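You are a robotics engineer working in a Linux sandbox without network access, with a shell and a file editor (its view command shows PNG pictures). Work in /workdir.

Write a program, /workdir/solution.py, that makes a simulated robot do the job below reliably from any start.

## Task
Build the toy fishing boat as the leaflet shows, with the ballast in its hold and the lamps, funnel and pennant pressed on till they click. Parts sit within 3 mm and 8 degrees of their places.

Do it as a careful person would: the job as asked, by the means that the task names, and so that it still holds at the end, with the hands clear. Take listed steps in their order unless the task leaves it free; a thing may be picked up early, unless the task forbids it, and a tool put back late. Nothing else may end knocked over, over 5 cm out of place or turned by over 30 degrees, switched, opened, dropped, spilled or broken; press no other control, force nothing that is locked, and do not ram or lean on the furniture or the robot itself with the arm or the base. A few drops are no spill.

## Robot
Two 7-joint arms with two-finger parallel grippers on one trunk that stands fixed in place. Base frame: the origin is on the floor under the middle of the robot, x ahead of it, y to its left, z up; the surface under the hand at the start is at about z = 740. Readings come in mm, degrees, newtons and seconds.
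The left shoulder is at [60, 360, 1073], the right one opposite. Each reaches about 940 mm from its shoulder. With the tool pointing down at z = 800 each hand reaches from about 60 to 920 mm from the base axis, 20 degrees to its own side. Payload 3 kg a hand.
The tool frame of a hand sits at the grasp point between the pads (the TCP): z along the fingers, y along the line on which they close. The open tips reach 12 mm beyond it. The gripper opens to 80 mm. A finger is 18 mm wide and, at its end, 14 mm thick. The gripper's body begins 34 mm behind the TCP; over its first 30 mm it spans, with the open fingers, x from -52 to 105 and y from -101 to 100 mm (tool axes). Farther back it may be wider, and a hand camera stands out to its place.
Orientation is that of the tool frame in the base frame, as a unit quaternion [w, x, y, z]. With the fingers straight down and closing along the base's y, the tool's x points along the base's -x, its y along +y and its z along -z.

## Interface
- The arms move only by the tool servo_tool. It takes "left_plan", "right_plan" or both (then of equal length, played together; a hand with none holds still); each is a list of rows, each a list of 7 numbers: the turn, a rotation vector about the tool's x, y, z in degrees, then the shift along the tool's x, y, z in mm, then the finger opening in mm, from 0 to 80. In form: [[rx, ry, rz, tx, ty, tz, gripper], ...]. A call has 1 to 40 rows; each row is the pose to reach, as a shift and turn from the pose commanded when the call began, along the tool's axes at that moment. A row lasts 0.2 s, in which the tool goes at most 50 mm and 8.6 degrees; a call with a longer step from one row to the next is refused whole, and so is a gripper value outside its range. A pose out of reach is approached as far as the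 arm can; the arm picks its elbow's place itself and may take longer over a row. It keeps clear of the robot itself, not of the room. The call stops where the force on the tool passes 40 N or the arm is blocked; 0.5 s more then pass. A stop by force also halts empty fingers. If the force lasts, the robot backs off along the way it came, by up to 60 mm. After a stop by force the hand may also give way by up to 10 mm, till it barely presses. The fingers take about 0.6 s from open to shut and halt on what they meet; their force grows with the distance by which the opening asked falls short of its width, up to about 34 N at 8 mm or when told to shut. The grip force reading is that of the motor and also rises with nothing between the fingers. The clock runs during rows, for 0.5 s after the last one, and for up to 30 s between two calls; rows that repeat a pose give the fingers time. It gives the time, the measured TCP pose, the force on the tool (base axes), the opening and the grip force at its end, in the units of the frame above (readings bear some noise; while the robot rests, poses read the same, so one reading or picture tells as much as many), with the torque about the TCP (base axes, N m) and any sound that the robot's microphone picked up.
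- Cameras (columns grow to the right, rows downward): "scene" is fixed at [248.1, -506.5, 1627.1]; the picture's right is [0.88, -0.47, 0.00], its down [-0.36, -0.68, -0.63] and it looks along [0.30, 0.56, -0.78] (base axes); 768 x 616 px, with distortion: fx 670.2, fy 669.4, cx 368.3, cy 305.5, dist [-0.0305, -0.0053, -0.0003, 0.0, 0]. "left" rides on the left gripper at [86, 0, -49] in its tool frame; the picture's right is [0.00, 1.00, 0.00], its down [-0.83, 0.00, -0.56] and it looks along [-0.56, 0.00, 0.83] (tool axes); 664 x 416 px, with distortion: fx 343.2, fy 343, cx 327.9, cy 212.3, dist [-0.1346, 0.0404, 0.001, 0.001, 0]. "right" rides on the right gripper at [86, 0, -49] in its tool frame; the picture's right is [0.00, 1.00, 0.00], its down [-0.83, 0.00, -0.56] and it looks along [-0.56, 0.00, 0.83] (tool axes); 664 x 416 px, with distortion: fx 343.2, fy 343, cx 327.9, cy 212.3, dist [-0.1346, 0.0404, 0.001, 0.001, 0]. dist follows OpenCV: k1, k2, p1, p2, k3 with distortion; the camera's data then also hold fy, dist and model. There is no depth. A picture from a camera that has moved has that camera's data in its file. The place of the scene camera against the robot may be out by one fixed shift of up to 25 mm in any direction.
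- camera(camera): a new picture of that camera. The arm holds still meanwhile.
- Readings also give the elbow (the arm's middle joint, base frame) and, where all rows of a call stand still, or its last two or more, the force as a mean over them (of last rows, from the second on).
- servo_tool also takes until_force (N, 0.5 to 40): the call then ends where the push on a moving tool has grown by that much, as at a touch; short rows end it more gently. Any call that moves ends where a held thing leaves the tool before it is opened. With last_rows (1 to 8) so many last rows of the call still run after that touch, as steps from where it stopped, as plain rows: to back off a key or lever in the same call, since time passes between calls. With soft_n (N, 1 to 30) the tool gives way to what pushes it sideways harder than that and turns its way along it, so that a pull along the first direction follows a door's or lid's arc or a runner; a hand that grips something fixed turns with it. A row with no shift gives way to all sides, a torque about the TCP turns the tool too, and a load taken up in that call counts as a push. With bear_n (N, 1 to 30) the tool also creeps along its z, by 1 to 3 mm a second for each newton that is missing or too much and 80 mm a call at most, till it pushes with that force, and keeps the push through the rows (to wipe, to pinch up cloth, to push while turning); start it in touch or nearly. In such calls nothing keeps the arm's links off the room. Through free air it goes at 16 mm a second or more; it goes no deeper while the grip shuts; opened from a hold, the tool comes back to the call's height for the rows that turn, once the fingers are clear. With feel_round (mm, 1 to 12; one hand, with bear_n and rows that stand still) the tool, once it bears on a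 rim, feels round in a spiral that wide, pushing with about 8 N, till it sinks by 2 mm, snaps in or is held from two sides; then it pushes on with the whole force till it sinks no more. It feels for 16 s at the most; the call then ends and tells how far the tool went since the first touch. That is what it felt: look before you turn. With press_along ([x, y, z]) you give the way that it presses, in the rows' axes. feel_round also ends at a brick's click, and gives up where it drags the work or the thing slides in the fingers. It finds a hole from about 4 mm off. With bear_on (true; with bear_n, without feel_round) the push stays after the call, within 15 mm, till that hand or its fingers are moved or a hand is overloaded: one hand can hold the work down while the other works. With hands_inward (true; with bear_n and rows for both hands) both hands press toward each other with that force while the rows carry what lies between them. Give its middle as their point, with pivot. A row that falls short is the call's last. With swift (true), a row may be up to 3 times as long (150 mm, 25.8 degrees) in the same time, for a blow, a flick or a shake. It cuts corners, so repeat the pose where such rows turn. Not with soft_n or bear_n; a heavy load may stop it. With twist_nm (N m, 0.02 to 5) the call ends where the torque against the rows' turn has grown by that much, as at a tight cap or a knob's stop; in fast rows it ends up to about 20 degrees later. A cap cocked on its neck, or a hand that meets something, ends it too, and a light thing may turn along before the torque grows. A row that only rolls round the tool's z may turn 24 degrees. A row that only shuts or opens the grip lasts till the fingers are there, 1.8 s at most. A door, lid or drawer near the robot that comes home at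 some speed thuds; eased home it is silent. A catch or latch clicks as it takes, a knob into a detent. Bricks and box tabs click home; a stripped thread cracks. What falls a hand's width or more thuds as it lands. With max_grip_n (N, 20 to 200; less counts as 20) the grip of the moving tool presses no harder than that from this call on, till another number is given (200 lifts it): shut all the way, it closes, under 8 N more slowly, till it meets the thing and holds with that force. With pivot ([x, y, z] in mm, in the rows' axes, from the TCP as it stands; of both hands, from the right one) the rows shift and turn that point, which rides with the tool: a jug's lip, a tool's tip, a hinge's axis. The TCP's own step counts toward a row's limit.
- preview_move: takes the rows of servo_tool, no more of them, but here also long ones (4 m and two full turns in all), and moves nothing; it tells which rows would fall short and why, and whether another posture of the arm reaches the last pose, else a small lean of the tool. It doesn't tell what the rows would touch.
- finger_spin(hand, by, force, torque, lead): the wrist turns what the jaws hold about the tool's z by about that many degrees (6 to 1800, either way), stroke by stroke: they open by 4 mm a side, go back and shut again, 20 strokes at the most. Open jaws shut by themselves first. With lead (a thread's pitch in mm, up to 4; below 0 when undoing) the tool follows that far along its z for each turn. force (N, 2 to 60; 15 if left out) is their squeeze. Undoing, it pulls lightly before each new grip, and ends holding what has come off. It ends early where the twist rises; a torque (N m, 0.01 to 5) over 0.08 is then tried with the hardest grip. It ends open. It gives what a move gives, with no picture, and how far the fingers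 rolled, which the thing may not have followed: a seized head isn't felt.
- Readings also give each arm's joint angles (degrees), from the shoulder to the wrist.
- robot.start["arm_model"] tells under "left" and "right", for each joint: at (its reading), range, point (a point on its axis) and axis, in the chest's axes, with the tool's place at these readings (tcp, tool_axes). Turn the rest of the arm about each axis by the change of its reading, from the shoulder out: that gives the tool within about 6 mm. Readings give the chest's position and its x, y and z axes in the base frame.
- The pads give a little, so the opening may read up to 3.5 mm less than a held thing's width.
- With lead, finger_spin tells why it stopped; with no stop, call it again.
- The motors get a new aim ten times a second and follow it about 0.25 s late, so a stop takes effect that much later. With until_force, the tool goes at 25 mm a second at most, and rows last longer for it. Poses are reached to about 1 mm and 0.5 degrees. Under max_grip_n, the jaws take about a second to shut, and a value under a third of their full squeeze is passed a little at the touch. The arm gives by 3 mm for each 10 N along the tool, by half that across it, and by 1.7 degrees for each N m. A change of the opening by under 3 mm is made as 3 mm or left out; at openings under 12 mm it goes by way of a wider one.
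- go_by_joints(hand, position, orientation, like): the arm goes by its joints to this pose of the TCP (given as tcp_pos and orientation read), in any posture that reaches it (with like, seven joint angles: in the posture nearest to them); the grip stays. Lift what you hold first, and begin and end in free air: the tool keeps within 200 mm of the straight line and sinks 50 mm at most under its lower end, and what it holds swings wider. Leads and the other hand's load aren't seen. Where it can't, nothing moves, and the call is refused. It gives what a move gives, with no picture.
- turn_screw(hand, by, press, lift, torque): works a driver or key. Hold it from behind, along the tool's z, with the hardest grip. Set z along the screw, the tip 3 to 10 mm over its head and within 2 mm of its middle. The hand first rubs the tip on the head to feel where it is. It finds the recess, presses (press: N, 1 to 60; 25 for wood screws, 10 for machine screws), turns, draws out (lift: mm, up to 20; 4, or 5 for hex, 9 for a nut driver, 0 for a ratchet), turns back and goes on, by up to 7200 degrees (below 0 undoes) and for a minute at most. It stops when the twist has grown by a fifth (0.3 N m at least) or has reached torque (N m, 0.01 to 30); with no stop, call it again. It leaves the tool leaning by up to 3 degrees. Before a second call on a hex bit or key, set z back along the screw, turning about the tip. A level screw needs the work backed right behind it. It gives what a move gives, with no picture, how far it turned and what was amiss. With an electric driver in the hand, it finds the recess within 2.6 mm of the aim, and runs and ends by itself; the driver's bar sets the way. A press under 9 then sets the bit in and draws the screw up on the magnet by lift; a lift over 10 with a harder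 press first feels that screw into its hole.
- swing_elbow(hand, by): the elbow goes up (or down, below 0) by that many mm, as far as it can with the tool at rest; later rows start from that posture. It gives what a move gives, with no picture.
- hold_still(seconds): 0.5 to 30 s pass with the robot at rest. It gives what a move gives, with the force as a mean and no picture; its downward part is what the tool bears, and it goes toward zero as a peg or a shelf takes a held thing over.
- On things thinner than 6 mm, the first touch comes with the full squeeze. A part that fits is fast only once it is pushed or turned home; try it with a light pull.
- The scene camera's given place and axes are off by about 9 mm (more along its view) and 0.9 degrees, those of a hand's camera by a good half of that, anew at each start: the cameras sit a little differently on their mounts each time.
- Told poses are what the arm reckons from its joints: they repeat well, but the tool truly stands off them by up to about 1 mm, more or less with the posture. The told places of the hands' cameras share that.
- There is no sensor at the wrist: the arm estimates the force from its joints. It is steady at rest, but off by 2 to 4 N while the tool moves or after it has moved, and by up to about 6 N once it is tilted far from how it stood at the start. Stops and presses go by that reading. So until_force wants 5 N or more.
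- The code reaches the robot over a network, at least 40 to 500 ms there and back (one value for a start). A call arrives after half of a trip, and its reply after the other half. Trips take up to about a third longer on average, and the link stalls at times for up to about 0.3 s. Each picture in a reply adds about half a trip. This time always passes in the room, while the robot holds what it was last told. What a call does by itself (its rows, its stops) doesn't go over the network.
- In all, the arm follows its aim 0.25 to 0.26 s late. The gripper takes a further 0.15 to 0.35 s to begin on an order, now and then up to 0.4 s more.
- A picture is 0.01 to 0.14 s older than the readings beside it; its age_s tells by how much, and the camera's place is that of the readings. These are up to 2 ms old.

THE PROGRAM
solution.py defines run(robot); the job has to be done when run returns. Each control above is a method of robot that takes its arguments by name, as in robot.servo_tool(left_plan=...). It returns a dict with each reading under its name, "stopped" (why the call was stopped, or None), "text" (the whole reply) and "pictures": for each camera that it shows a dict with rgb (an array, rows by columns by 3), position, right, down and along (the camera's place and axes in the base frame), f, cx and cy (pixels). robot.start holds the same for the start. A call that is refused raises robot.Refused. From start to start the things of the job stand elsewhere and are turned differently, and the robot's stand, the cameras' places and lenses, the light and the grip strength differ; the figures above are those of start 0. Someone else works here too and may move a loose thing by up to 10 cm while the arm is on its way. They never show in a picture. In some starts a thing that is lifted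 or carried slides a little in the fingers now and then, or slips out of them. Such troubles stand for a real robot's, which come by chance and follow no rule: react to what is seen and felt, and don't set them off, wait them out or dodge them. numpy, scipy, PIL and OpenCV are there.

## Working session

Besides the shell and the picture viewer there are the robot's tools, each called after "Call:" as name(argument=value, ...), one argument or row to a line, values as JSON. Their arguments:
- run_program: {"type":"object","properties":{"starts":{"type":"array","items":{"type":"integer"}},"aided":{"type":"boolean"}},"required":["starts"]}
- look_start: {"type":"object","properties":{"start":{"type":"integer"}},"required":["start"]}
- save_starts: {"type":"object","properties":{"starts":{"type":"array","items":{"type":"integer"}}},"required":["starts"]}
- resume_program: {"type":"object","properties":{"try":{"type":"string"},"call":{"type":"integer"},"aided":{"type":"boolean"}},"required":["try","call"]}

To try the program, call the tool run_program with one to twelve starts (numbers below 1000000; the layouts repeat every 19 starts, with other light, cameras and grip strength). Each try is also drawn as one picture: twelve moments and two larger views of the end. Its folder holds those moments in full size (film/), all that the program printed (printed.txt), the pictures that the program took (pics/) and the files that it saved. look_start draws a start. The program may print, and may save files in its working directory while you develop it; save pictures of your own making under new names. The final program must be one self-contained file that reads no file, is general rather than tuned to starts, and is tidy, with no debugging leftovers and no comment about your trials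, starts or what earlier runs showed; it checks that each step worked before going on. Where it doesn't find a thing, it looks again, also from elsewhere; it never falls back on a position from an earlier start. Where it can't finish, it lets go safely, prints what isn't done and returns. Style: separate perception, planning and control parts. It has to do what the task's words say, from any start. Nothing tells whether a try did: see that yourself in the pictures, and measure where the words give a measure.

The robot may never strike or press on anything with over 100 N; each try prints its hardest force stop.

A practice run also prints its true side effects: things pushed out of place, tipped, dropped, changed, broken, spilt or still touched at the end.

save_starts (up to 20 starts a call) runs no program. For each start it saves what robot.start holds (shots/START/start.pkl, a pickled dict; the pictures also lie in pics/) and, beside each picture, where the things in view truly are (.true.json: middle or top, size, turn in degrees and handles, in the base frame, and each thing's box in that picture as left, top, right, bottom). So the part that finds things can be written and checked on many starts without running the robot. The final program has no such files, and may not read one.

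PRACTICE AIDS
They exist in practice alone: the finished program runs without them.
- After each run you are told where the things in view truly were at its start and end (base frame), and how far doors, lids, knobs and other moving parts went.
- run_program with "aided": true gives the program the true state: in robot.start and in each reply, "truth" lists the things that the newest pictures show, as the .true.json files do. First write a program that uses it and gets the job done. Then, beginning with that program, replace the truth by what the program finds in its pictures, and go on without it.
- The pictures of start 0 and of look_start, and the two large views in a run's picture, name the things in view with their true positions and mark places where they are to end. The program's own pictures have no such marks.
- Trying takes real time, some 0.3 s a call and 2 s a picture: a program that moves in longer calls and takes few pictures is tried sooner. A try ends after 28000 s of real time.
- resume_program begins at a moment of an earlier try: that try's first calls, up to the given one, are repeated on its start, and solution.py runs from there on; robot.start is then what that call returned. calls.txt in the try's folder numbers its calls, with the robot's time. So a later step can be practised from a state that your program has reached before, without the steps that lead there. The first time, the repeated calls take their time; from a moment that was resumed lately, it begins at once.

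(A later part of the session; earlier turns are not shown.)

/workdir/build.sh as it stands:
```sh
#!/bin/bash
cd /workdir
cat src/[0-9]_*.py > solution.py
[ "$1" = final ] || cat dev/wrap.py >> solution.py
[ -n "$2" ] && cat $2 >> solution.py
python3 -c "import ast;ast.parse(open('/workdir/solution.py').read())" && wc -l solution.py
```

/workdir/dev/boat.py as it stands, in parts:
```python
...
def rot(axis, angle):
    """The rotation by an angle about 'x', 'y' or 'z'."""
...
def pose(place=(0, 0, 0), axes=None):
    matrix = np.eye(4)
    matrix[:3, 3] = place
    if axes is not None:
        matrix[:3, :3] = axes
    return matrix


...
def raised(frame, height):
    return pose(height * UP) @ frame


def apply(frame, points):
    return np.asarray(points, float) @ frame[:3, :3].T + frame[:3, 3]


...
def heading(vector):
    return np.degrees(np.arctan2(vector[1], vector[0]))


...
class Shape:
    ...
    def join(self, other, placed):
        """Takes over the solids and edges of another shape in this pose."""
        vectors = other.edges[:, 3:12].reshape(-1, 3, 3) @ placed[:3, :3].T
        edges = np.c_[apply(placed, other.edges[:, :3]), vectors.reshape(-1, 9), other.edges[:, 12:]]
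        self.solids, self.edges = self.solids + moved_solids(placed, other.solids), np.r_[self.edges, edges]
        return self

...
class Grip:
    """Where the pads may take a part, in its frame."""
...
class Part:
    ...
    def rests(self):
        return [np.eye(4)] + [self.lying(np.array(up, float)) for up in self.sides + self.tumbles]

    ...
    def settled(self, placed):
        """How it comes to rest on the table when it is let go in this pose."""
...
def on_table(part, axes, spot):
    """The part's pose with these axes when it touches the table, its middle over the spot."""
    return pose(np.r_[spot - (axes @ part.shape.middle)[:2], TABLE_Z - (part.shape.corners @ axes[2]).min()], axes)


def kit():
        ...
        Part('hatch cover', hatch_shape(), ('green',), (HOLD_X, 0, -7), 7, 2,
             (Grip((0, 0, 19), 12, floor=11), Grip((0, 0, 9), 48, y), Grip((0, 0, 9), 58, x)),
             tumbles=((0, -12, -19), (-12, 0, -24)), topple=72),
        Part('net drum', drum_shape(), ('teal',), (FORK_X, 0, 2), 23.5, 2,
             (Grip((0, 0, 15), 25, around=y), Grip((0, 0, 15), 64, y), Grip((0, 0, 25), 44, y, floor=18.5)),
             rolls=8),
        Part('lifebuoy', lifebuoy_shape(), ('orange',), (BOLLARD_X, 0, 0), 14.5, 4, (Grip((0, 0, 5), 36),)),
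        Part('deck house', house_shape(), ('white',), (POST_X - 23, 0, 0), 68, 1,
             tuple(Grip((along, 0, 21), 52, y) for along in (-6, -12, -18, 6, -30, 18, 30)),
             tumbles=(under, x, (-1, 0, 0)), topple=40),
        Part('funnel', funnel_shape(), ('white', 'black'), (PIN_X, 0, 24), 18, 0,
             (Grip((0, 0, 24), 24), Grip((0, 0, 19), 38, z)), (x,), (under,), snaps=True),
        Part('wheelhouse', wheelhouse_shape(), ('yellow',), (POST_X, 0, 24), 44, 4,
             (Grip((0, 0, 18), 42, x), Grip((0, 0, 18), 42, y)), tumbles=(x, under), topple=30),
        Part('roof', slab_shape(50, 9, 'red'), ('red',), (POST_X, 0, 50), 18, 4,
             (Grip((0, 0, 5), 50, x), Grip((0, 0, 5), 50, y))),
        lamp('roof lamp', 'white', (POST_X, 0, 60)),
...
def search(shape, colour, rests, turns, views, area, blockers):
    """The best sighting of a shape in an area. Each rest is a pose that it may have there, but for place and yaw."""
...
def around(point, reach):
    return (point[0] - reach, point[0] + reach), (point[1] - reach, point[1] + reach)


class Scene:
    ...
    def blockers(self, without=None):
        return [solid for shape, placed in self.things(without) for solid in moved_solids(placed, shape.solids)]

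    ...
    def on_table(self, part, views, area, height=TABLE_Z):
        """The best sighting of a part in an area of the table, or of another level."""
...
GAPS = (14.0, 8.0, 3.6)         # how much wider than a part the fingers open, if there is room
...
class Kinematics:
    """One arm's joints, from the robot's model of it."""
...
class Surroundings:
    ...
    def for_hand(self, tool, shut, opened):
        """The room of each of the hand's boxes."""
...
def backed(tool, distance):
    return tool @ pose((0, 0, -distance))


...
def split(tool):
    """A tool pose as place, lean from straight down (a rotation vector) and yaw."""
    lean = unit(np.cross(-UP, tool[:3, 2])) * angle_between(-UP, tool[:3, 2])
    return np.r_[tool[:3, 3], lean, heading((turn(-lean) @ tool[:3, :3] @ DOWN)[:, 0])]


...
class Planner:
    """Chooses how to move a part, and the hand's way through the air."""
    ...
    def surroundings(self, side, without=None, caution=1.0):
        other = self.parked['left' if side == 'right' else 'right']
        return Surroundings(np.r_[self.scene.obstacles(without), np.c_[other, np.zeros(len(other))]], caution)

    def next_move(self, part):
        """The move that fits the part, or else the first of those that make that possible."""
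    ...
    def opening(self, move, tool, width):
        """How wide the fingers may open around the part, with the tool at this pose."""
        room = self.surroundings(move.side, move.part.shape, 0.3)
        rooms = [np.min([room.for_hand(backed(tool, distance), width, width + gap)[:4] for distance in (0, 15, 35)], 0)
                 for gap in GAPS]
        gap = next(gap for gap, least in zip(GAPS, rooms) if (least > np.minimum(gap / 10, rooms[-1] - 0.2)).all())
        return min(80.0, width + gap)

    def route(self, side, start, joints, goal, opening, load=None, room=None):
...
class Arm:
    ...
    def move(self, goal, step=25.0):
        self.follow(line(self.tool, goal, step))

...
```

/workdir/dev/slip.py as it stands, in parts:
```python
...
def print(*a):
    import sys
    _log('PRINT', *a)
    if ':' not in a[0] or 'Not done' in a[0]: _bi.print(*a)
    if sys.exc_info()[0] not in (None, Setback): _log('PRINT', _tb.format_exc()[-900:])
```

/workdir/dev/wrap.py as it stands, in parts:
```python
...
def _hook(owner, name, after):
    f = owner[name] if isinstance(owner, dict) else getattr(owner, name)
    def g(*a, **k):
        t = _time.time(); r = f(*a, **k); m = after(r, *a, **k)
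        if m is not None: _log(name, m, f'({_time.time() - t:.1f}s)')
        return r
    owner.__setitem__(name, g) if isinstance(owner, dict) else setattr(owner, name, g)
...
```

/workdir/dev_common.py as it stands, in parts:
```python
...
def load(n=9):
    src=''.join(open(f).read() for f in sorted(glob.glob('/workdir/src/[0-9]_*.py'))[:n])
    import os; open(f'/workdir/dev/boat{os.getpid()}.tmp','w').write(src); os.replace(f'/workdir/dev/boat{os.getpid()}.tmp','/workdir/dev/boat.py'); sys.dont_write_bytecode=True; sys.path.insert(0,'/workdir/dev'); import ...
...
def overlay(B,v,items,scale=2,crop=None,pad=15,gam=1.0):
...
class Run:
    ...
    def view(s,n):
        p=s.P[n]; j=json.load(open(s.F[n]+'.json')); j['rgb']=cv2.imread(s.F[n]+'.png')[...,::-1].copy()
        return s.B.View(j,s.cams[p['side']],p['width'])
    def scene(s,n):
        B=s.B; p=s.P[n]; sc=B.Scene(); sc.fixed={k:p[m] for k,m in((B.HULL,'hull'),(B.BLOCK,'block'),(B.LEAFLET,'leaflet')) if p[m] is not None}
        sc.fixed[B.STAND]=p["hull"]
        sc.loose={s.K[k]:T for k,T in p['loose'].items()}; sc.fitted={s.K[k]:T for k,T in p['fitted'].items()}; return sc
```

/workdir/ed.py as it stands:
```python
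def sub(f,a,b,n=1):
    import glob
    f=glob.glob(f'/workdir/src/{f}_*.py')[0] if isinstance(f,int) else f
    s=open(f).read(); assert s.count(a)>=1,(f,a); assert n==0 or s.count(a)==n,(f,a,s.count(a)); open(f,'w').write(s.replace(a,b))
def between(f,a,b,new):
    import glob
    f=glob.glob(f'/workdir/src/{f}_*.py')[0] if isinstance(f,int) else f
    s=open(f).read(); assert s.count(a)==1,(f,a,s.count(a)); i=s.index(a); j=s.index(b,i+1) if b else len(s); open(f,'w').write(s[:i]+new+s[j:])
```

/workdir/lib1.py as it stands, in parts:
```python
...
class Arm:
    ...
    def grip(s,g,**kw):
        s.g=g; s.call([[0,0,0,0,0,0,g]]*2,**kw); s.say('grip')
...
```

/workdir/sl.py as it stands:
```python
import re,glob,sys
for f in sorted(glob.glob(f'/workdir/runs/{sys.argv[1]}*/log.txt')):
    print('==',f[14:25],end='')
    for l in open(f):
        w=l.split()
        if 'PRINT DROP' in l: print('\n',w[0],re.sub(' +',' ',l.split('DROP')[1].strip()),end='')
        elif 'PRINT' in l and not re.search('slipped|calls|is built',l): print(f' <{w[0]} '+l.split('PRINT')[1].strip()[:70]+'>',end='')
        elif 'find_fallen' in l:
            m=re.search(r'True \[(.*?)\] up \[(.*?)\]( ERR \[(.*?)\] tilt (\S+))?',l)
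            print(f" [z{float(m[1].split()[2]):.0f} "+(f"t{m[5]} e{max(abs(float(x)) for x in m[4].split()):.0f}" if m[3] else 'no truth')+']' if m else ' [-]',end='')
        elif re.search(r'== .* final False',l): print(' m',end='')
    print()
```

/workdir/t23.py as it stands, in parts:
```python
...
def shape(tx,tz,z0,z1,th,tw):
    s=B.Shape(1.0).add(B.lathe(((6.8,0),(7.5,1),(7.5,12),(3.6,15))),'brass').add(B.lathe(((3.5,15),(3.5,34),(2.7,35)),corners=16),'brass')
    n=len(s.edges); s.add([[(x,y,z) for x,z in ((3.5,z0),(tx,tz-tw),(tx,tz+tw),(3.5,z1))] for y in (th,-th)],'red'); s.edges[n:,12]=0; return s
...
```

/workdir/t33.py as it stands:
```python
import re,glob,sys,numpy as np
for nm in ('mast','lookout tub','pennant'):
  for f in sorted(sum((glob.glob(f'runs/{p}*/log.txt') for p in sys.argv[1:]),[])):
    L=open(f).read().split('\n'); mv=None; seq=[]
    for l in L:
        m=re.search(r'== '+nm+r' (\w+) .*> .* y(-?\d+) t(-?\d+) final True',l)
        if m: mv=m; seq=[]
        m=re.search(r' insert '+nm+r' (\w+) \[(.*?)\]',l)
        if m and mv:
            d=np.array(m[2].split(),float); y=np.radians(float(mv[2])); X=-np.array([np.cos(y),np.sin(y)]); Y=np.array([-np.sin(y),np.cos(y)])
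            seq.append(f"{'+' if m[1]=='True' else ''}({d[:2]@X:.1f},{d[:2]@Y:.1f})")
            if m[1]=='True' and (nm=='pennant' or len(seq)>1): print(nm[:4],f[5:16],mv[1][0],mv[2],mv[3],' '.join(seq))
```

```bash
cd /workdir && python3 - <<'E'
from ed import *
sub(4,"""        gap = next(gap for gap, least in zip(GAPS, rooms) if (least > np.minimum(gap / 10, rooms[-1] - 0.2)).all())
        return min(80.0, width + gap)
""","""        free = (gap for gap, least in zip(GAPS, rooms) if (least > np.clip(rooms[-1] - 0.2, 0, gap / 10)).all())
        return min(80.0, width + next(free, GAPS[-1]))
""")
E
cat >> dev/wrap.py <<'E'
def _op(r, s, move, tool, width):
    room = s.surroundings(move.side, move.part.shape, 0.3)
    return f"{move.part.name} gap {r - width:.1f} " + ' '.join(str(np.min([room.for_hand(backed(tool, d), width, width + g)[:4] for d in (0, 15, 35)], 0).round(1)) for g in GAPS)
_hook(Planner, 'opening', _op)
E
sed -n 255,320p src/3_perception.py; python3 t33.py 032; python3 sl.py 032
```

```text
    """A level grid of points over the area, and how well each has the colour where no known thing is seen."""
    x, y = np.meshgrid(np.arange(*area[0], cell), np.arange(*area[1], cell), indexing='ij')
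    points = np.stack([x, y, np.full(x.shape, height)], -1)
    looked = [view.pixels(points) for view in views]
    matches = np.array([view.match(pixels, COLOURS.index(colour)) * shown for view, (pixels, shown) in zip(views, looked)])
    likely, result = matches.max(0) > 0.3, np.zeros(x.shape, np.float32)
    rays = [(points[likely] - view.eye) * (view.eye[2] - floor - 2) / (view.eye[2] - height) for view in views]
    shown = np.array([view.pixels(view.eye + ray, blockers)[1] for view, ray in zip(views, rays)])
    result[likely] = (matches[:, likely] * shown).sum(0) / (shown.sum(0) + 0.3)
    return points, result


def likely_spots(points, patch, size, most=6):
    """The places where a colour map has a patch of this size, each with how much it stands out."""
    cells = size / norm(points[1, 0] - points[0, 0])
    inner, outer = (cv2.GaussianBlur(patch, (0, 0), k * cells, borderType=cv2.BORDER_REPLICATE) for k in (0.3, 0.9))
    merit, spots = inner - outer, []
    while len(spots) < most and merit.max() > 0.03:
        spots.append((points.reshape(-1, 3)[merit.argmax()], merit.max()))
        merit[norm(points - spots[-1][0], axis=2) < size] = 0
    return spots


@dataclass
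class Sighting:
    pose: np.ndarray
    edges: float = 0.0      # the share of its edges that were found
    colours: float = 0.0    # how well its colours fit
    area: float = 0.0       # how much of the pictures it accounts for

    @property
    def merit(self):
        return np.sqrt(self.edges * self.colours)

    @property
    def weight(self):
        return self.merit * self.area ** 0.4


def best_of(sightings):
    return max(sightings, key=lambda sighting: sighting.weight, default=Sighting(np.eye(4)))


def settle(shape, guess, views, blockers, colour=None, reach=5.0, lean=0.25):
    """Fits a thing that keeps its height and lean but for so much, from up to reach pixels off, and judges the result."""
    placed, found = fit(shape, guess, views, (reach, reach, lean, lean, lean, 15), blockers,
                        pose(apply(guess, shape.middle)), np.geomspace(reach, 1.5, 2 + int(np.sqrt(reach) + 0.5)))
    return Sighting(placed, found, *likeness(shape, placed, views, blockers, colour))


def search(shape, colour, rests, turns, views, area, blockers):
    """The best sighting of a shape in an area. Each rest is a pose that it may have there, but for place and yaw."""
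    patch, guesses, found = shape.skin[shape.skin[:, 6] == COLOURS.index(colour)], [], []
    for rest in rests:
        middle = np.average(patch[:, :3], 0, np.maximum(patch[:, 3:6] @ rest[2, :3], 0.05))
        size = np.sqrt(np.prod(np.ptp(apply(rest, patch[:, :3]), axis=0)[:2]))
        alike = turns if abs(rest[2, 2]) > 0.99 else 1
        yaws = np.arange(0, 360 / alike, 15) if alike else np.zeros(1)
        floor, height = apply(rest, shape.corners)[:, 2].min(), apply(rest, middle)[2]
        for spot, merit in likely_spots(*colour_map(colour, views, area, floor, height, max(3, size / 12), blockers), size):
            near = views_of(spot, views, blockers)
            if near:
                poses = spread_out(pose(spot - apply(rest, middle)) @ rest, middle, NEIGHBOURS * 0.2 * size, yaws)
                gains = colour_gain(shape, poses, near) / (len(near) + 0.5)
                guesses.append((merit * gains.max(), poses.reshape(-1, 4, 4)[gains.argmax()], spot, middle, size, alike, near))
    for rank, (_, start, spot, middle, size, alike, near) in enumerate(sorted(guesses, key=lambda guess: -guess[0])):
look 032_start11 r 135 -0 (0.6,-0.8) +(-0.6,-0.3)
penn 032_start1/ r 89 -0 +(-0.9,-0.7)
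penn 032_start11 r 60 -0 +(-0.9,0.7)
penn 032_start12 r -60 -0 +(0.2,-0.2)
== 032_start0/ m
 60 starboard lamp 17 23 [ 422. -320. 827.] [z747 t90/90 e1] m m m
 180 net drum 1 14 [699. 320. 774.] [z740 t0/0 e0] m m
 263 funnel 2 24 [525. 448. 808.] [z752 t90/90 e1] m
 315 wheelhouse 4 17 [668. 345. 905.] [-] [z740 t0/0 e1] m
 392 roof lamp 18 24 [400. 35. 799.] [z747 t89/90 e1] m
 458 mast 1 18 [ 651. -166. 874.] [-] [-] <485 mast: it is not to be seen> [-] [z750 t90/89 e605] <509 mast: there is no way to take it> [-] [-] <534 mast: it is not to be seen> [-] [-] <561 mast: it is not to be seen> <561 GAVE UP mast> <562 Not done: mast, lookout tub, pennant>
== 032_start1/
 45 ballast 0 24 [473. -15. 806.] [z740 t0/0 e2] <61 ballast: it is not where it was> [z740 t0/0 e2] m
 96 starboard lamp 7 24 [439. 138. 774.] [z740 t0/0 e1] m
 138 port lamp 13 24 [421. 23. 923.] [z747 t90/90 e1] m
 198 hatch cover 7 22 [ 694. -230. 863.] [-] [z740 t0/0 e2]
 274 lifebuoy 1 20 [736. 158. 798.] [z740 t0/0 e2] m m
 340 funnel 8 22 [390. 37. 808.] [z752 t90/90 e2] m
 396 wheelhouse 9 16 [642. 71. 905.] [-] [z766 t180/180 e2] m m m m
 508 roof 12 19 [607. 78. 901.] [z818 t37/36 e1] m m
 578 roof lamp 15 24 [430. -93. 775.] [z740 t0/0 e1]
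 618 mast 9 17 [ 672. -175. 893.] [z746 t90/89 e2] m
 665 lookout tub 4 23 [ 544. -264. 776.] [z740 t0/0 e1] m
 715 pennant 5 23 [ 624. -296. 774.] [-] [z749 t99/99 e1] m
== 032_start11 m m m
 104 port lamp 0 8 [ 536. -315. 817.] [z747 t88/90 e2] m
 171 net drum 17 24 [503. 145. 806.] [z740 t45/0 e2] m
 215 lifebuoy 13 24 [752. 59. 848.] [z740 t0/0 e2]
 255 deck house 15 24 [554. 187. 908.] [z740 t0/0 e2] m
 303 funnel 17 24 [ 582. -137. 845.] [z752 t87/90 e2] m
 379 roof 18 24 [686. 28. 902.] [z740 t180/0 e2] m m
 432 roof lamp 10 23 [ 648. -327. 774.] [z747 t90/90 e1] m m
 526 pennant 3 9 [ 672. -416. 773.] [z749 t99/99 e1] m
== 032_start12
 52 ballast 0 16 [ 556. -259. 785.] [-] [z740 t0/0 e1] m m m
 148 port lamp 0 24 [772. 86. 856.] [z804 t90/90 e70] m m m
 216 hatch cover 12 24 [ 646. -211. 784.] [z740 t0/0 e0]
 284 deck house 1 16 [684. 370. 883.] [-] [z740 t0/0 e1] m m
 360 funnel 18 24 [452. 118. 789.] [z752 t90/90 e1] m m
 477 roof lamp 14 20 [621. 4. 905.] [z747 t90/90 e1] m m m
 583 pennant 2 21 [765. -28. 883.] [z759 t99/99 e226] <593 pennant: there is no way to take it> [z750 t99/0 e69] <601 pennant: there is no way to take it> [z749 t99/99 e2] m m
== 032_start18 <55 ballast: it is not seen on its seat> [-] [-] <84 ballast: it is not to be seen> [-] [-] <112 ballast: it is not to be seen> [-] [-] <136 ballast: it is not to be seen> [-] [-] <161 ballast: it is not to be seen> <161 GAVE UP ballast> m <168 starboard lamp: it is not where it was> [-] [z747 t90/90 e0] m
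 220 starboard lamp 14 24 [ 527. -297. 802.] [z747 t90/90 e0] m m <252 starboard lamp: the right arm was stopped: stopped in row 3 (right han> [z747 t90/90 e1] m <267 starboard lamp: the left arm was stopped: stopped in row 3 (left hand)> [z747 t90/90 e2] m <279 starboard lamp: it is not where it was> <279 GAVE UP starboard lamp> m
 290 port lamp 0 24 [804. 45. 847.] [-] [z747 t90/90 e0] m <348 port lamp: the boat is not where it was> [z740 t0/0 e1] <369 port lamp: the boat is not where it was> [z740 t0/0 e1] <389 port lamp: the boat is not where it was> [z740 t0/0 e1] <410 port lamp: the boat is not where it was> <410 GAVE UP port lamp>
 417 net drum 12 24 [748. 241. 781.] [z740 t45/0 e1] <446 net drum: the boat is not where it was> [z740 t45/0 e0] <473 net drum: the boat is not where it was> [z740 t45/0 e1] <498 net drum: the boat is not where it was> [z740 t45/0 e1] <522 net drum: the boat is not where it was> <522 GAVE UP net drum>
 533 lifebuoy 2 8 [690. 105. 847.] [-] [-] <563 lifebuoy: it is not to be seen> [z740 t0/0 e12] <570 lifebuoy: there is no way to take it> [-] [-] <594 lifebuoy: it is not to be seen> [-] [-] <621 lifebuoy: it is not to be seen> <621 GAVE UP lifebuoy> <637 deck house: the boat is not where it was> [z764 t0/180 e1] <643 deck house: there is no way to take it> [z764 t0/180 e0] <649 deck house: there is no way to take it> [z764 t0/180 e1] <655 deck house: there is no way to take it> [z764 t0/180 e1] <661 deck house: there is no way to take it> <661 GAVE UP deck house> <680 mast: the boat is not where it was> [z748 t0/0 e8]
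 696 mast 4 14 [ 636. -332. 927.] <699 mast: the boat is not where it was> [z746 t90/90 e1] <710 mast: there is no way to take it> [z746 t90/90 e1] <721 mast: there is no way to take it> [z746 t90/90 e1] <744 mast: the boat is not where it was> <744 GAVE UP mast> <748 Not done: ballast, starboard lamp, port lamp, hatch cover, net drum, l>
== 032_start3/ <54 ballast: it is not seen on its seat> [-] [-] <78 ballast: it is not to be seen> [-] [-] <102 ballast: it is not to be seen> [-] [-] <126 ballast: it is not to be seen> [-] [-] <150 ballast: it is not to be seen> <150 GAVE UP ballast> m <153 starboard lamp: it is not where it was> [-] [-] <184 starboard lamp: it is not to be seen> [-] <202 starboard lamp: it is not to be seen> [-] <220 starboard lamp: it is not to be seen> [-] <239 starboard lamp: it is not to be seen> <239 GAVE UP starboard lamp> m <241 port lamp: it is not where it was> [-] [-] <265 port lamp: it is not to be seen> [-] <284 port lamp: it is not to be seen> [-] <303 port lamp: it is not to be seen> [-] <321 port lamp: it is not to be seen> <321 GAVE UP port lamp>
 335 net drum 8 14 [633. 62. 891.] [z750 t0/0 e1] <351 net drum: it is not where it was> [z750 t0/0 e1] <378 net drum: the boat is not where it was> [z740 t0/0 e1] <396 net drum: it is not where it was> [-] [z740 t135/0 e1] <441 net drum: the boat is not where it was> <441 GAVE UP net drum>
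 449 lifebuoy 4 23 [453. 166. 774.] [z740 t0/0 e1] <480 lifebuoy: the boat is not where it was> [z740 t0/0 e1] <505 lifebuoy: the boat is not where it was> [z740 t0/0 e1] <533 lifebuoy: the boat is not where it was> [z740 t0/0 e1] <554 lifebuoy: the fingers met something on the way down> <554 GAVE UP lifebuoy>
 565 deck house 0 16 [680. 280. 856.] [-] [z764 t0/180 e1] <596 deck house: there is no way to take it> [z740 t0/0 e1] <618 deck house: the boat is not where it was> [z740 t0/0 e1] <639 deck house: the boat is not where it was> [z740 t0/0 e1] <660 deck house: the boat is not where it was> <660 GAVE UP deck house> <663 mast: it is not where it was> [-] [-] <688 mast: it is not to be seen> [-] <706 mast: it is not to be seen> [-] <724 mast: it is not to be seen> [-] <744 mast: it is not to be seen> <744 GAVE UP mast> <745 Not done: ballast, starboard lamp, port lamp, hatch cover, net drum, l>
```

```bash
cd /workdir && cat > t35.py <<'E'
# weights of upright / inverted house
from dev_common import *
B=load()
for a in sys.argv[1:]:
    name,c=a.split(':'); R=Run(B,name); cs=[k for k in R.P if k<=int(c)][-3:]; sc=R.scene(cs[-1]); p=R.K['deck house']; V=[R.view(k) for k in cs]
    t=R.P[cs[-1]]['truth'].get('deck house'); print(a,cs,t and (t['centre'],t['yaw'],t['tilt']))
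    for rest in p.rests[:2]:
        s=B.search(p.shape,'white',[B.raised(rest,740)],p.turns,V,B.around(t['centre'],170),sc.blockers(p.shape))
        print('  ',round(rest[2,2]),f'e{s.edges:.2f} c{s.colours:.2f} a{s.area:.0f} w{s.weight:.2f}',B.apply(s.pose,p.shape.middle),B.heading(s.pose[:3,0]).round())
    ims=[overlay(B,v,[(p.shape,B.on_table(p,B.rot('z',t['yaw']),np.array(t['centre'][:2])))],4) for v in V]
    h=max(i.shape[0] for i in ims); cv2.imwrite('v/a.png',np.hstack([cv2.copyMakeBorder(i,0,h-i.shape[0],0,4,0) for i in ims]))
E
python3 t35.py 032_start18:643 032_start18:649 032_start12:309 032_start3:596
```

```text
032_start18:643 [639, 641, 643] ([624.0, 420.0, 752.0], -90.0, 0)
   1 e0.79 c0.97 a264 w8.12 [624.49 419.48 752.  ] -90.0
   -1 e0.80 c0.96 a265 w8.15 [624.48 419.47 752.02] -90.0
032_start18:649 [645, 647, 649] ([624.0, 420.0, 752.0], -90.0, 0)
   1 e0.78 c0.97 a264 w8.07 [624.41 419.58 752.07] -90.0
   -1 e0.80 c0.96 a265 w8.13 [624.38 419.58 752.14] -90.0
032_start12:309 [302, 304, 306] ([680.0, 343.0, 752.0], -97.0, 0)
   1 e0.94 c0.95 a281 w9.03 [680.02 343.6  752.01] -97.0
   -1 e0.90 c0.94 a283 w8.80 [680.04 343.61 752.  ] -97.0
032_start3:596 [592, 594, 596] ([658.0, 258.0, 752.0], -136.0, 0)
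   1 e0.94 c0.82 a239 w7.84 [658.45 258.19 752.06] -136.0
   -1 e0.83 c0.81 a227 w7.15 [658.44 258.19 752.05] -136.0
```

```bash
cd /workdir && python3 t35.py 032_start18:643
```

```text
032_start18:643 [639, 641, 643] ([624.0, 420.0, 752.0], -90.0, 0)
   1 e0.79 c0.97 a264 w8.12 [624.49 419.48 752.  ] -90.0
   -1 e0.80 c0.96 a265 w8.15 [624.48 419.47 752.02] -90.0
```

View /workdir/v/a.png

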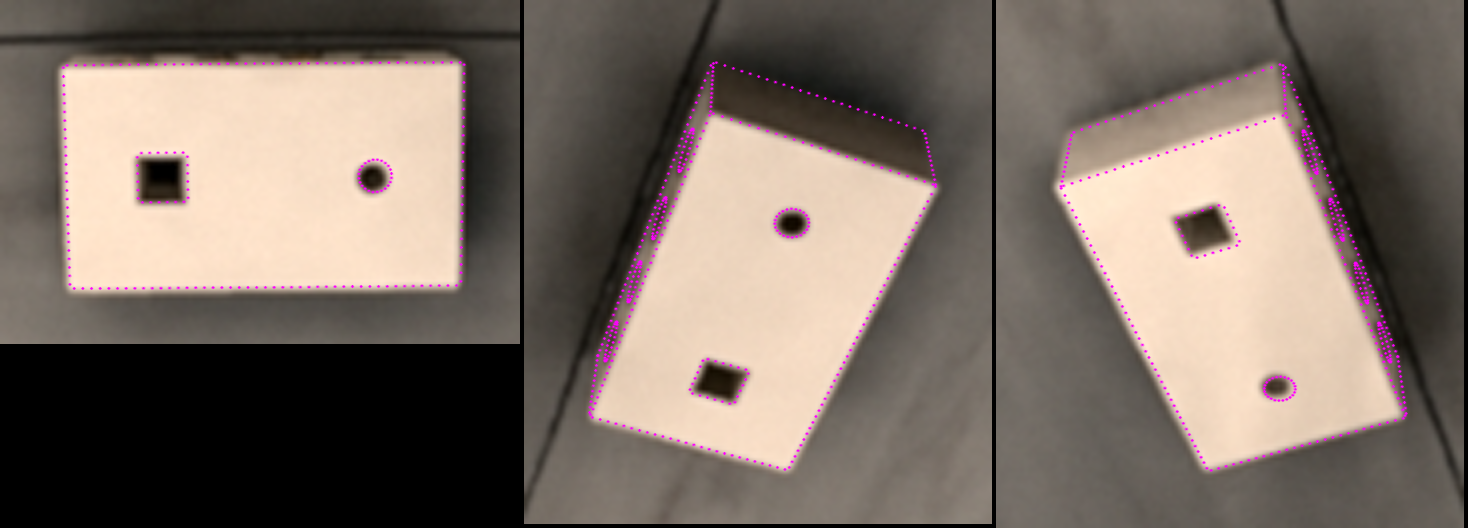

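```bash
cd /workdir && python3 - <<'E'
from ed import *
sub(3,"""        return self.merit * self.area ** 0.4
""","""        \"\"\"What sightings are ranked by. In doubt, a thing is taken to be the right way up.\"\"\"
        return self.merit * self.area ** 0.4 * (0.96 if self.pose[2, 2] < -0.9 else 1)
""")
sub(2,"""tuple(Grip((along, 0, 21), 52, y) for along in (-6, -12, -18, 6, -30, 18, 30)),""",
"""tuple(Grip((along, 0, 21), 52, y) for along in (-6, -12, -18, 6, -30, 18, 30)) + (Grip((0, 0, 8), 52, y),),""")
E
cat > t36.py <<'E'
# plan chains for each rest of a part
from dev_common import *
B=load(); R=Run(B,sys.argv[1]); c=max(k for k in R.P if k<=int(sys.argv[2])); sc=R.scene(c); st=int(sys.argv[1].split('start')[1])%19
s0=pickle.load(open(f'shots/{st}/start.pkl','rb')); chest=B.pose(s0['chest position'],np.array(s0['chest axes']).T)
pl=B.Planner({s:B.Kinematics(s0['arm_model'][s],chest) for s in B.SIDES},sc); p=R.K[sys.argv[3]]
def yt(T): return f"{T[:3,3].round()} y{B.heading(-T[:3,0]):.0f} t{np.degrees(np.arcsin(T[2,0])):.0f}"
spot=B.apply(sc.loose[p],p.shape.middle)[:2]
for rest in p.rests:
  for yaw in (20,-100):
    sc.loose[p]=B.on_table(p,B.rot('z',yaw)@rest[:3,:3],spot); print('rest',rest[2,:3],yaw)
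    for i in range(5):
        t=time.time(); m=pl.next_move(p)
        if not m: print('   NONE'); break
        print('  ',m.side,f'{m.cost:.1f}',m.grip.point,yt(m.pick),yt(m.put),m.final,f'{time.time()-t:.0f}s')
        if m.final: break
        sc.loose[p]=p.settled(m.goal)
E
python3 t36.py 032_start12 310 'deck house'
```

```text
Traceback (most recent call last):
  File "/workdir/t36.py", line 7, in <module>
    spot=B.apply(sc.loose[p],p.shape.middle)[:2]
                 ~~~~~~~~^^^
KeyError: Part(name='deck house', shape=<boat.Shape object at 0x7f76437a86d0>, colours=('white',), seat=(-17.0, 0, 0), lead=68, turns=1, grips=(Grip(point=(-6, 0, 21), width=52, across=(0, 1, 0), around=(0, 0, 1), floor=0.0), Grip(point=(-12, 0, 21), width=52, across=(0, 1, 0), around=(0, 0, 1), floor=0.0), Grip(point=(-18, 0, 21), width=52, across=(0, 1, 0), around=(0, 0, 1), floor=0.0), Grip(point=(6, 0, 21), width=52, across=(0, 1, 0), around=(0, 0, 1), floor=0.0), Grip(point=(-30, 0, 21), width=52, across=(0, 1, 0), around=(0, 0, 1), floor=0.0), Grip(point=(18, 0, 21), width=52, across=(0, 1, 0), around=(0, 0, 1), floor=0.0), Grip(point=(30, 0, 21), width=52, across=(0, 1, 0), around=(0, 0, 1), floor=0.0), Grip(point=(0, 0, 8), width=52, across=(0, 1, 0), around=(0, 0, 1), floor=0.0)), sides=(), tumbles=((0, 0, -1), (1, 0, 0), (-1, 0, 0)), topple=40, rolls=1, snaps=False, on_mast=False)
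```

```bash
cd /workdir && python3 t36.py 032_start12 250 'deck house'
```

```text
rest [0. 0. 1.] 20
   left 7.4 (-6, 0, 21) [679. 337. 764.] y-160 t12 [660.  72. 821.] y90 t12 True 5s
rest [0. 0. 1.] -100
   left 2.5 (-30, 0, 21) [690. 368. 761.] y-100 t-12 [660.  96. 818.] y-90 t-12 True 2s
rest [ 0.  0. -1.] 20
   left 13.8 (0, 0, 8) [685. 339. 756.] y-160 t-29 [592. 473. 789.] y60 t49 False 21s
   left 5.5 (-6, 0, 21) [586. 461. 779.] y-120 t51 [590. 462. 768.] y-90 t-31 False 8s
   left 3.4 (-18, 0, 21) [590. 451. 761.] y-90 t24 [660.  84. 818.] y90 t24 True 3s
rest [ 0.  0. -1.] -100
   left 9.2 (0, 0, 8) [685. 339. 756.] y-100 t-29 [592. 473. 789.] y60 t49 False 12s
   left 4.7 (-6, 0, 21) [586. 461. 791.] y-120 t51 [594. 471. 769.] y-150 t-31 False 2s
   left 2.5 (-30, 0, 21) [616. 484. 761.] y-150 t-12 [660.  96. 818.] y-90 t-12 True 2s
rest [1. 0. 0.] 20
   left 7.5 (18, 0, 21) [677. 336. 803.] y-160 t51 [582. 483. 771.] y-60 t-31 False 6s
   left 3.1 (-12, 0, 21) [596. 459. 761.] y-60 t12 [660.  78. 818.] y90 t12 True 2s
rest [1. 0. 0.] -100
   left 5.5 (-6, 0, 21) [687. 348. 779.] y80 t51 [590. 462. 768.] y-90 t-31 False 8s
   left 3.4 (-18, 0, 21) [590. 451. 761.] y-90 t24 [660.  84. 818.] y90 t24 True 3s
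rest [-1.  0.  0.] 20
   left 5.8 (-12, 0, 21) [694. 342. 797.] y-160 t-29 [600. 469. 774.] y-0 t49 False 3s
   left 3.1 (-12, 0, 21) [602. 469. 761.] y0 t12 [660.  78. 818.] y90 t12 True 2s
rest [-1.  0.  0.] -100
   left 4.9 (-6, 0, 21) [684. 330. 791.] y-100 t46 [593. 471. 773.] y-150 t-32 False 3s
   left 2.5 (-30, 0, 21) [616. 484. 761.] y-150 t-12 [660.  96. 818.] y-90 t-12 True 2s
```

```bash
cd /workdir && ./build.sh
```

```text
2081 solution.py
```

Call:
run_program(
  starts=[22,37,23,24,25,26,27,28],
  aided=true,
)

```text
start 22: the program ran to its end; ended at 1083 s after 439 calls; force stops 0; side effects: none; picture: runs/033_start22/film.png
truly, at the start (base frame, mm): ballast weight middle [526.0, -332.0, 750.0], turned 26.0 degrees; hatch cover middle [702.0, -430.0, 751.0], turned -89.0 degrees; deck house middle [655.0, 260.0, 752.0], turned -139.0 degrees; wheelhouse middle [529.0, 259.0, 753.0], turned -167.0 degrees; wheelhouse roof middle [730.0, 12.0, 744.0], turned -173.0 degrees; net drum middle [743.0, 87.0, 755.0], turned 98.0 degrees; mast middle [730.0, -278.0, 809.0], turned -56.0 degrees; lookout tub middle [512.0, -430.0, 747.0], turned 93.0 degrees; roof lamp middle [445.0, -181.0, 747.0], turned -73.0 degrees; port lamp middle [647.0, -368.0, 747.0], turned 64.0 degrees; starboard lamp middle [887.0, -266.0, 747.0], turned 49.0 degrees; ship funnel middle [493.0, -42.0, 752.0], turned -43.0 degrees; pennant middle [403.0, -53.0, 745.0], turned -32.0 degrees; toy hull middle [610.0, -50.0, 809.0], turned -90.0 degrees; mast block middle [730.0, -278.0, 754.0], turned -56.0 degrees
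truly, at the end (base frame, mm): hatch cover middle [610.0, -117.0, 802.0], turned 90.0 degrees; deck house middle [610.0, -33.0, 809.0], turned -90.0 degrees; wheelhouse middle [611.0, -57.0, 834.0], turned -180.0 degrees; wheelhouse roof middle [610.0, -56.0, 851.0], turned -90.0 degrees; net drum middle [610.0, 50.0, 814.0], turned 90.0 degrees; toy lifebuoy middle [610.0, 99.0, 802.0], turned 90.0 degrees; mast middle [610.0, -174.0, 830.0], turned -143.0 degrees; lookout tub middle [610.0, -174.0, 871.0], turned 23.0 degrees; roof lamp middle [610.0, -56.0, 867.0], turned -89.0 degrees; port lamp middle [652.0, -56.0, 807.0], turned -85.0 degrees; starboard lamp middle [568.0, -56.0, 807.0], turned 177.0 degrees; ship funnel middle [610.0, -8.0, 840.0], turned -18.0 degrees; pennant middle [610.0, -188.0, 898.0], turned -90.0 degrees
funnel: it is not where it was
The boat is built.
calls 439 pictures 105 clock 1083.2 real 854

start 37: the program ran to its end; ended at 743 s after 242 calls; force stops 0; side effects: none; picture: runs/033_start37/film.png
truly, at the start (base frame, mm): ballast weight middle [796.0, -350.0, 750.0], turned -18.0 degrees; hatch cover middle [476.0, 52.0, 751.0], turned 89.0 degrees; deck house middle [675.0, 378.0, 752.0], turned -142.0 degrees; wheelhouse middle [625.0, 247.0, 753.0], turned 127.0 degrees; wheelhouse roof middle [495.0, 232.0, 744.0], turned -106.0 degrees; net drum middle [746.0, 242.0, 755.0], turned 122.0 degrees; toy lifebuoy middle [782.0, -28.0, 745.0], turned -121.0 degrees; mast middle [866.0, -231.0, 809.0], turned -74.0 degrees; lookout tub middle [597.0, -270.0, 747.0], turned -105.0 degrees; roof lamp middle [804.0, -83.0, 747.0], turned -55.0 degrees; port lamp middle [806.0, 46.0, 747.0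], turned -147.0 degrees; starboard lamp middle [481.0, -31.0, 747.0], turned 36.0 degrees; ship funnel middle [751.0, -104.0, 752.0], turned 76.0 degrees; pennant middle [704.0, -216.0, 745.0], turned -23.0 degrees; toy hull middle [660.0, 0.0, 809.0], turned -90.0 degrees
truly, at the end (base frame, mm): ballast weight middle [414.0, -141.0, 750.0], turned 46.0 degrees; hatch cover middle [476.0, 52.0, 751.0], turned 89.0 degrees; deck house middle [675.0, 378.0, 752.0], turned -142.0 degrees; wheelhouse middle [625.0, 247.0, 753.0], turned 127.0 degrees; wheelhouse roof middle [495.0, 232.0, 744.0], turned -106.0 degrees; net drum middle [746.0, 242.0, 755.0], turned 122.0 degrees; toy lifebuoy middle [782.0, -28.0, 745.0], turned -121.0 degrees; mast middle [866.0, -231.0, 809.0], turned -74.0 degrees; lookout tub middle [597.0, -270.0, 747.0], turned -105.0 degrees; roof lamp middle [804.0, -83.0, 747.0], turned -55.0 degrees; port lamp middle [806.0, 46.0, 747.0], turned -147.0 degrees; starboard lamp middle [481.0, -31.0, 747.0], turned 36.0 degrees; ship funnel middle [751.0, -104.0, 752.0], turned 76.0 degrees; pennant middle [704.0, -216.0, 745.0], turned -23.0 degrees
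ballast: the boat is not where it was
ballast: the boat is not where it was
ballast: it is not where it was
ballast: the boat is not where it was
ballast: it is not where it was
ballast: it is not where it was
ballast: it is not where it was
ballast: the boat is not where it was
ballast: the boat is not where it was
Not done: ballast, starboard lamp, port lamp, hatch cover, net drum, lifebuoy, deck house, funnel, wheelhouse, roof, roof lamp, mast, lookout tub, pennant
calls 242 pictures 71 clock 742.5 real 698

start 23: the program ran to its end; ended at 1167 s after 412 calls; force stops 0; side effects: none; picture: runs/033_start23/film.png
truly, at the start (base frame, mm): ballast weight middle [703.0, -331.0, 750.0], turned 37.0 degrees; hatch cover middle [566.0, -233.0, 751.0], turned 116.0 degrees; deck house middle [431.0, 295.0, 752.0], turned 41.0 degrees; wheelhouse middle [470.0, 108.0, 753.0], turned 35.0 degrees; wheelhouse roof middle [605.0, 392.0, 744.0], turned -55.0 degrees; net drum middle [751.0, 254.0, 755.0], turned -59.0 degrees; toy lifebuoy middle [800.0, 331.0, 745.0], turned -84.0 degrees; mast middle [779.0, -205.0, 809.0], turned -94.0 degrees; lookout tub middle [797.0, 63.0, 747.0], turned 46.0 degrees; roof lamp middle [350.0, -206.0, 747.0], turned -57.0 degrees; port lamp middle [722.0, 9.0, 747.0], turned 162.0 degrees; starboard lamp middle [771.0, -264.0, 747.0], turned 16.0 degrees; ship funnel middle [464.0, 16.0, 752.0], turned 168.0 degrees; pennant middle [475.0, -116.0, 745.0], turned -138.0 degrees; toy hull middle [610.0, 50.0, 809.0], turned -90.0 degrees; mast block middle [779.0, -205.0, 754.0], turned -94.0 degrees
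truly, at the end (base frame, mm): hatch cover middle [610.0, -15.0, 802.0], turned -90.0 degrees; deck house middle [610.0, 70.0, 809.0], turned -90.0 degrees; wheelhouse middle [610.0, 46.0, 834.0], turned 90.0 degrees; wheelhouse roof middle [610.0, 46.0, 851.0], turned -90.0 degrees; net drum middle [610.0, 152.0, 814.0], turned 90.0 degrees; mast middle [610.0, -72.0, 830.0], turned -153.0 degrees; lookout tub middle [610.0, -72.0, 871.0], turned -53.0 degrees; roof lamp middle [610.0, 46.0, 867.0], turned -88.0 degrees; port lamp middle [652.0, 46.0, 807.0], turned -15.0 degrees; starboard lamp middle [568.0, 46.0, 807.0], turned -173.0 degrees; ship funnel middle [610.0, 94.0, 840.0], turned -117.0 degrees; pennant middle [610.0, -85.0, 898.0], turned -90.0 degrees
The boat is built.
calls 412 pictures 97 clock 1166.8 real 944

start 24: the program ran to its end; ended at 1149 s after 434 calls; force stops 0; side effects: none; picture: runs/033_start24/film.png
truly, at the start (base frame, mm): ballast weight middle [710.0, -220.0, 750.0], turned -40.0 degrees; hatch cover middle [480.0, -234.0, 751.0], turned -172.0 degrees; deck house middle [526.0, 396.0, 752.0], turned 168.0 degrees; wheelhouse middle [416.0, 207.0, 753.0], turned 66.0 degrees; wheelhouse roof middle [726.0, 442.0, 744.0], turned 115.0 degrees; net drum middle [642.0, 495.0, 755.0], turned -146.0 degrees; toy lifebuoy middle [804.0, 175.0, 745.0], turned 16.0 degrees; mast middle [813.0, -106.0, 809.0], turned -118.0 degrees; lookout tub middle [639.0, -164.0, 747.0], turned 153.0 degrees; roof lamp middle [539.0, -124.0, 747.0], turned -105.0 degrees; port lamp middle [772.0, -5.0, 747.0], turned -71.0 degrees; starboard lamp middle [538.0, 260.0, 747.0], turned -34.0 degrees; ship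 funnel middle [694.0, -56.0, 752.0], turned 171.0 degrees; pennant middle [496.0, 144.0, 745.0], turned -102.0 degrees; mast block middle [813.0, -106.0, 754.0], turned -118.0 degrees; toy hull middle [660.0, 150.0, 809.0], turned -90.0 degrees
truly, at the end (base frame, mm): hatch cover middle [660.0, 82.0, 806.0], turned 89.0 degrees; deck house middle [661.0, 166.0, 809.0], turned -90.0 degrees; wheelhouse middle [661.0, 143.0, 834.0], turned 0.0 degrees; wheelhouse roof middle [661.0, 144.0, 851.0], turned 90.0 degrees; net drum middle [661.0, 250.0, 814.0], turned 90.0 degrees; toy lifebuoy middle [661.0, 300.0, 802.0], turned -89.0 degrees; mast middle [661.0, 26.0, 830.0], turned 156.0 degrees; lookout tub middle [661.0, 26.0, 871.0], turned 68.0 degrees; roof lamp middle [660.0, 144.0, 867.0], turned 166.0 degrees; port lamp middle [702.0, 144.0, 807.0], turned -45.0 degrees; starboard lamp middle [618.0, 144.0, 807.0], turned -92.0 degrees; ship funnel middle [660.0, 192.0, 840.0], turned -108.0 degrees; pennant middle [661.0, 12.0, 898.0], turned -89.0 degrees
The boat is built.
calls 434 pictures 101 clock 1148.7 real 868

start 25: the program ran to its end; ended at 1121 s after 441 calls; force stops 0; side effects: none; picture: runs/033_start25/film.png
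truly, at the start (base frame, mm): ballast weight middle [446.0, -275.0, 750.0], turned 83.0 degrees; hatch cover middle [799.0, -303.0, 751.0], turned -24.0 degrees; deck house middle [799.0, 266.0, 752.0], turned -27.0 degrees; wheelhouse middle [684.0, 349.0, 753.0], turned 6.0 degrees; wheelhouse roof middle [512.0, 366.0, 744.0], turned 170.0 degrees; net drum middle [830.0, -34.0, 755.0], turned -60.0 degrees; toy lifebuoy middle [452.0, 86.0, 745.0], turned 164.0 degrees; mast middle [668.0, -218.0, 809.0], turned -92.0 degrees; lookout tub middle [653.0, -334.0, 747.0], turned -110.0 degrees; roof lamp middle [770.0, -151.0, 747.0], turned -164.0 degrees; port lamp middle [746.0, -213.0, 747.0], turned 14.0 degrees; starboard lamp middle [446.0, -168.0, 747.0], turned -84.0 degrees; ship funnel middle [801.0, 84.0, 752.0], turned -22.0 degrees; pennant middle [525.0, -59.0, 745.0], turned -57.0 degrees; mast block middle [668.0, -218.0, 754.0], turned -92.0 degrees; toy hull middle [660.0, 50.0, 809.0], turned -90.0 degrees
truly, at the end (base frame, mm): hatch cover middle [659.0, -17.0, 802.0], turned -90.0 degrees; deck house middle [659.0, 68.0, 809.0], turned -90.0 degrees; wheelhouse middle [659.0, 44.0, 834.0], turned 1.0 degrees; wheelhouse roof middle [659.0, 45.0, 851.0], turned 90.0 degrees; net drum middle [660.0, 150.0, 814.0], turned -90.0 degrees; toy lifebuoy middle [659.0, 201.0, 802.0], turned 95.0 degrees; mast middle [660.0, -74.0, 830.0], turned 157.0 degrees; lookout tub middle [660.0, -73.0, 871.0], turned 158.0 degrees; roof lamp middle [659.0, 45.0, 867.0], turned 34.0 degrees; port lamp middle [701.0, 45.0, 807.0], turned 13.0 degrees; starboard lamp middle [617.0, 44.0, 807.0], turned 90.0 degrees; ship funnel middle [659.0, 93.0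, 840.0], turned -11.0 degrees; pennant middle [660.0, -87.0, 898.0], turned -92.0 degrees
The boat is built.
calls 441 pictures 99 clock 1120.8 real 904

start 26: the program ran to its end; ended at 1382 s after 455 calls; force stops 0; side effects: none; picture: runs/033_start26/film.png
truly, at the start (base frame, mm): ballast weight middle [795.0, -307.0, 750.0], turned -95.0 degrees; hatch cover middle [529.0, -228.0, 751.0], turned -174.0 degrees; deck house middle [432.0, 144.0, 752.0], turned 13.0 degrees; wheelhouse middle [665.0, 377.0, 753.0], turned -125.0 degrees; wheelhouse roof middle [782.0, 435.0, 744.0], turned 23.0 degrees; net drum middle [396.0, 276.0, 755.0], turned -87.0 degrees; toy lifebuoy middle [549.0, 51.0, 745.0], turned 73.0 degrees; mast middle [725.0, -174.0, 809.0], turned -119.0 degrees; lookout tub middle [469.0, -65.0, 747.0], turned -153.0 degrees; roof lamp middle [563.0, -27.0, 747.0], turned -140.0 degrees; port lamp middle [802.0, -50.0, 747.0], turned 10.0 degrees; starboard lamp middle [876.0, 314.0, 747.0], turned -142.0 degrees; ship funnel middle [789.0, 162.0, 752.0], turned -66.0 degrees; pennant middle [628.0, -160.0, 745.0], turned -97.0 degrees; mast block middle [725.0, -174.0, 754.0], turned -119.0 degrees; toy hull middle [660.0, 100.0, 809.0], turned -90.0 degrees
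truly, at the end (base frame, mm): hatch cover middle [659.0, 32.0, 802.0], turned 90.0 degrees; deck house middle [660.0, 117.0, 809.0], turned -90.0 degrees; wheelhouse middle [659.0, 93.0, 834.0], turned 90.0 degrees; wheelhouse roof middle [659.0, 94.0, 851.0], turned 0.0 degrees; net drum middle [659.0, 199.0, 814.0], turned 90.0 degrees; toy lifebuoy middle [659.0, 250.0, 802.0], turned 3.0 degrees; mast middle [660.0, -24.0, 830.0], turned 165.0 degrees; lookout tub middle [660.0, -24.0, 871.0], turned 111.0 degrees; roof lamp middle [660.0, 94.0, 867.0], turned -84.0 degrees; port lamp middle [702.0, 94.0, 807.0], turned 138.0 degrees; starboard lamp middle [618.0, 94.0, 807.0], turned -89.0 degrees; ship funnel middle [659.0, 142.0, 840.0], turned -80.0 degrees; pennant middle [660.0, -37.0, 898.0], turned -90.0 degrees
The boat is built.
calls 455 pictures 101 clock 1382.2 real 1008

start 27: the program ran to its end; ended at 1229 s after 459 calls; force stops 0; side effects: none; picture: runs/033_start27/film.png
truly, at the start (base frame, mm): ballast weight middle [474.0, -193.0, 750.0], turned -128.0 degrees; hatch cover middle [458.0, -47.0, 751.0], turned 139.0 degrees; deck house middle [548.0, 377.0, 752.0], turned 127.0 degrees; wheelhouse middle [498.0, 238.0, 753.0], turned -149.0 degrees; wheelhouse roof middle [829.0, 299.0, 744.0], turned 163.0 degrees; net drum middle [649.0, 215.0, 755.0], turned -107.0 degrees; toy lifebuoy middle [784.0, -7.0, 745.0], turned -164.0 degrees; mast middle [663.0, -251.0, 809.0], turned -104.0 degrees; lookout tub middle [733.0, -297.0, 747.0], turned -42.0 degrees; roof lamp middle [744.0, 65.0, 747.0], turned 94.0 degrees; port lamp middle [617.0, -333.0, 747.0], turned 138.0 degrees; starboard lamp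 middle [739.0, -347.0, 747.0], turned 150.0 degrees; ship funnel middle [467.0, 83.0, 752.0], turned -65.0 degrees; mast block middle [663.0, -251.0, 754.0], turned -104.0 degrees; toy hull middle [610.0, 0.0, 809.0], turned -90.0 degrees; leaflet middle [926.0, -7.0, 873.0], turned -89.0 degrees
truly, at the end (base frame, mm): hatch cover middle [609.0, -65.0, 802.0], turned -90.0 degrees; deck house middle [609.0, 19.0, 809.0], turned -90.0 degrees; wheelhouse middle [610.0, -4.0, 834.0], turned 180.0 degrees; wheelhouse roof middle [609.0, -4.0, 851.0], turned 90.0 degrees; net drum middle [611.0, 102.0, 814.0], turned -90.0 degrees; toy lifebuoy middle [784.0, -7.0, 745.0], turned -164.0 degrees; mast middle [608.0, -122.0, 830.0], turned -167.0 degrees; lookout tub middle [608.0, -122.0, 871.0], turned -37.0 degrees; roof lamp middle [609.0, -4.0, 867.0], turned -173.0 degrees; port lamp middle [651.0, -4.0, 807.0], turned 94.0 degrees; starboard lamp middle [567.0, -4.0, 807.0], turned 122.0 degrees; ship funnel middle [610.0, 44.0, 840.0], turned -17.0 degrees; pennant middle [608.0, -136.0, 898.0], turned -92.0 degrees
lifebuoy: the fingers met something on the way down
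The boat is built.
calls 459 pictures 109 clock 1228.5 real 1000

start 28: the program ran to its end; ended at 1227 s after 427 calls; force stops 0; side effects: none; picture: runs/033_start28/film.png
truly, at the start (base frame, mm): ballast weight middle [677.0, -244.0, 750.0], turned -89.0 degrees; hatch cover middle [509.0, -375.0, 751.0], turned 171.0 degrees; deck house middle [622.0, 274.0, 752.0], turned -124.0 degrees; wheelhouse middle [916.0, 219.0, 753.0], turned 3.0 degrees; wheelhouse roof middle [726.0, 247.0, 744.0], turned -151.0 degrees; net drum middle [514.0, 213.0, 755.0], turned 177.0 degrees; toy lifebuoy middle [540.0, 106.0, 745.0], turned 93.0 degrees; mast middle [761.0, -255.0, 809.0], turned -89.0 degrees; lookout tub middle [733.0, -357.0, 747.0], turned 158.0 degrees; roof lamp middle [526.0, -238.0, 747.0], turned -177.0 degrees; port lamp middle [794.0, 98.0, 747.0], turned 11.0 degrees; starboard lamp middle [643.0, -379.0, 747.0], turned -133.0 degrees; ship funnel middle [442.0, -68.0, 752.0], turned 61.0 degrees; pennant middle [663.0, -315.0, 745.0], turned 103.0 degrees; toy hull middle [660.0, 0.0, 809.0], turned -90.0 degrees; mast block middle [761.0, -255.0, 754.0], turned -89.0 degrees
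truly, at the end (base frame, mm): hatch cover middle [660.0, -68.0, 802.0], turned 90.0 degrees; deck house middle [660.0, 16.0, 809.0], turned -90.0 degrees; wheelhouse middle [660.0, -7.0, 834.0], turned -180.0 degrees; wheelhouse roof middle [660.0, -7.0, 851.0], turned -90.0 degrees; net drum middle [662.0, 99.0, 814.0], turned -90.0 degrees; toy lifebuoy middle [661.0, 149.0, 802.0], turned -178.0 degrees; mast middle [660.0, -124.0, 830.0], turned -149.0 degrees; lookout tub middle [660.0, -124.0, 871.0], turned 86.0 degrees; roof lamp middle [660.0, -7.0, 867.0], turned 83.0 degrees; port lamp middle [702.0, -7.0, 807.0], turned 81.0 degrees; starboard lamp middle [618.0, -7.0, 807.0], turned 72.0 degrees; ship funnel middle [660.0, 41.0, 840.0], turned -92.0 degrees; pennant middle [660.0, -138.0, 898.0], turned -89.0 degrees
The boat is built.
calls 427 pictures 99 clock 1226.8 real 927
```

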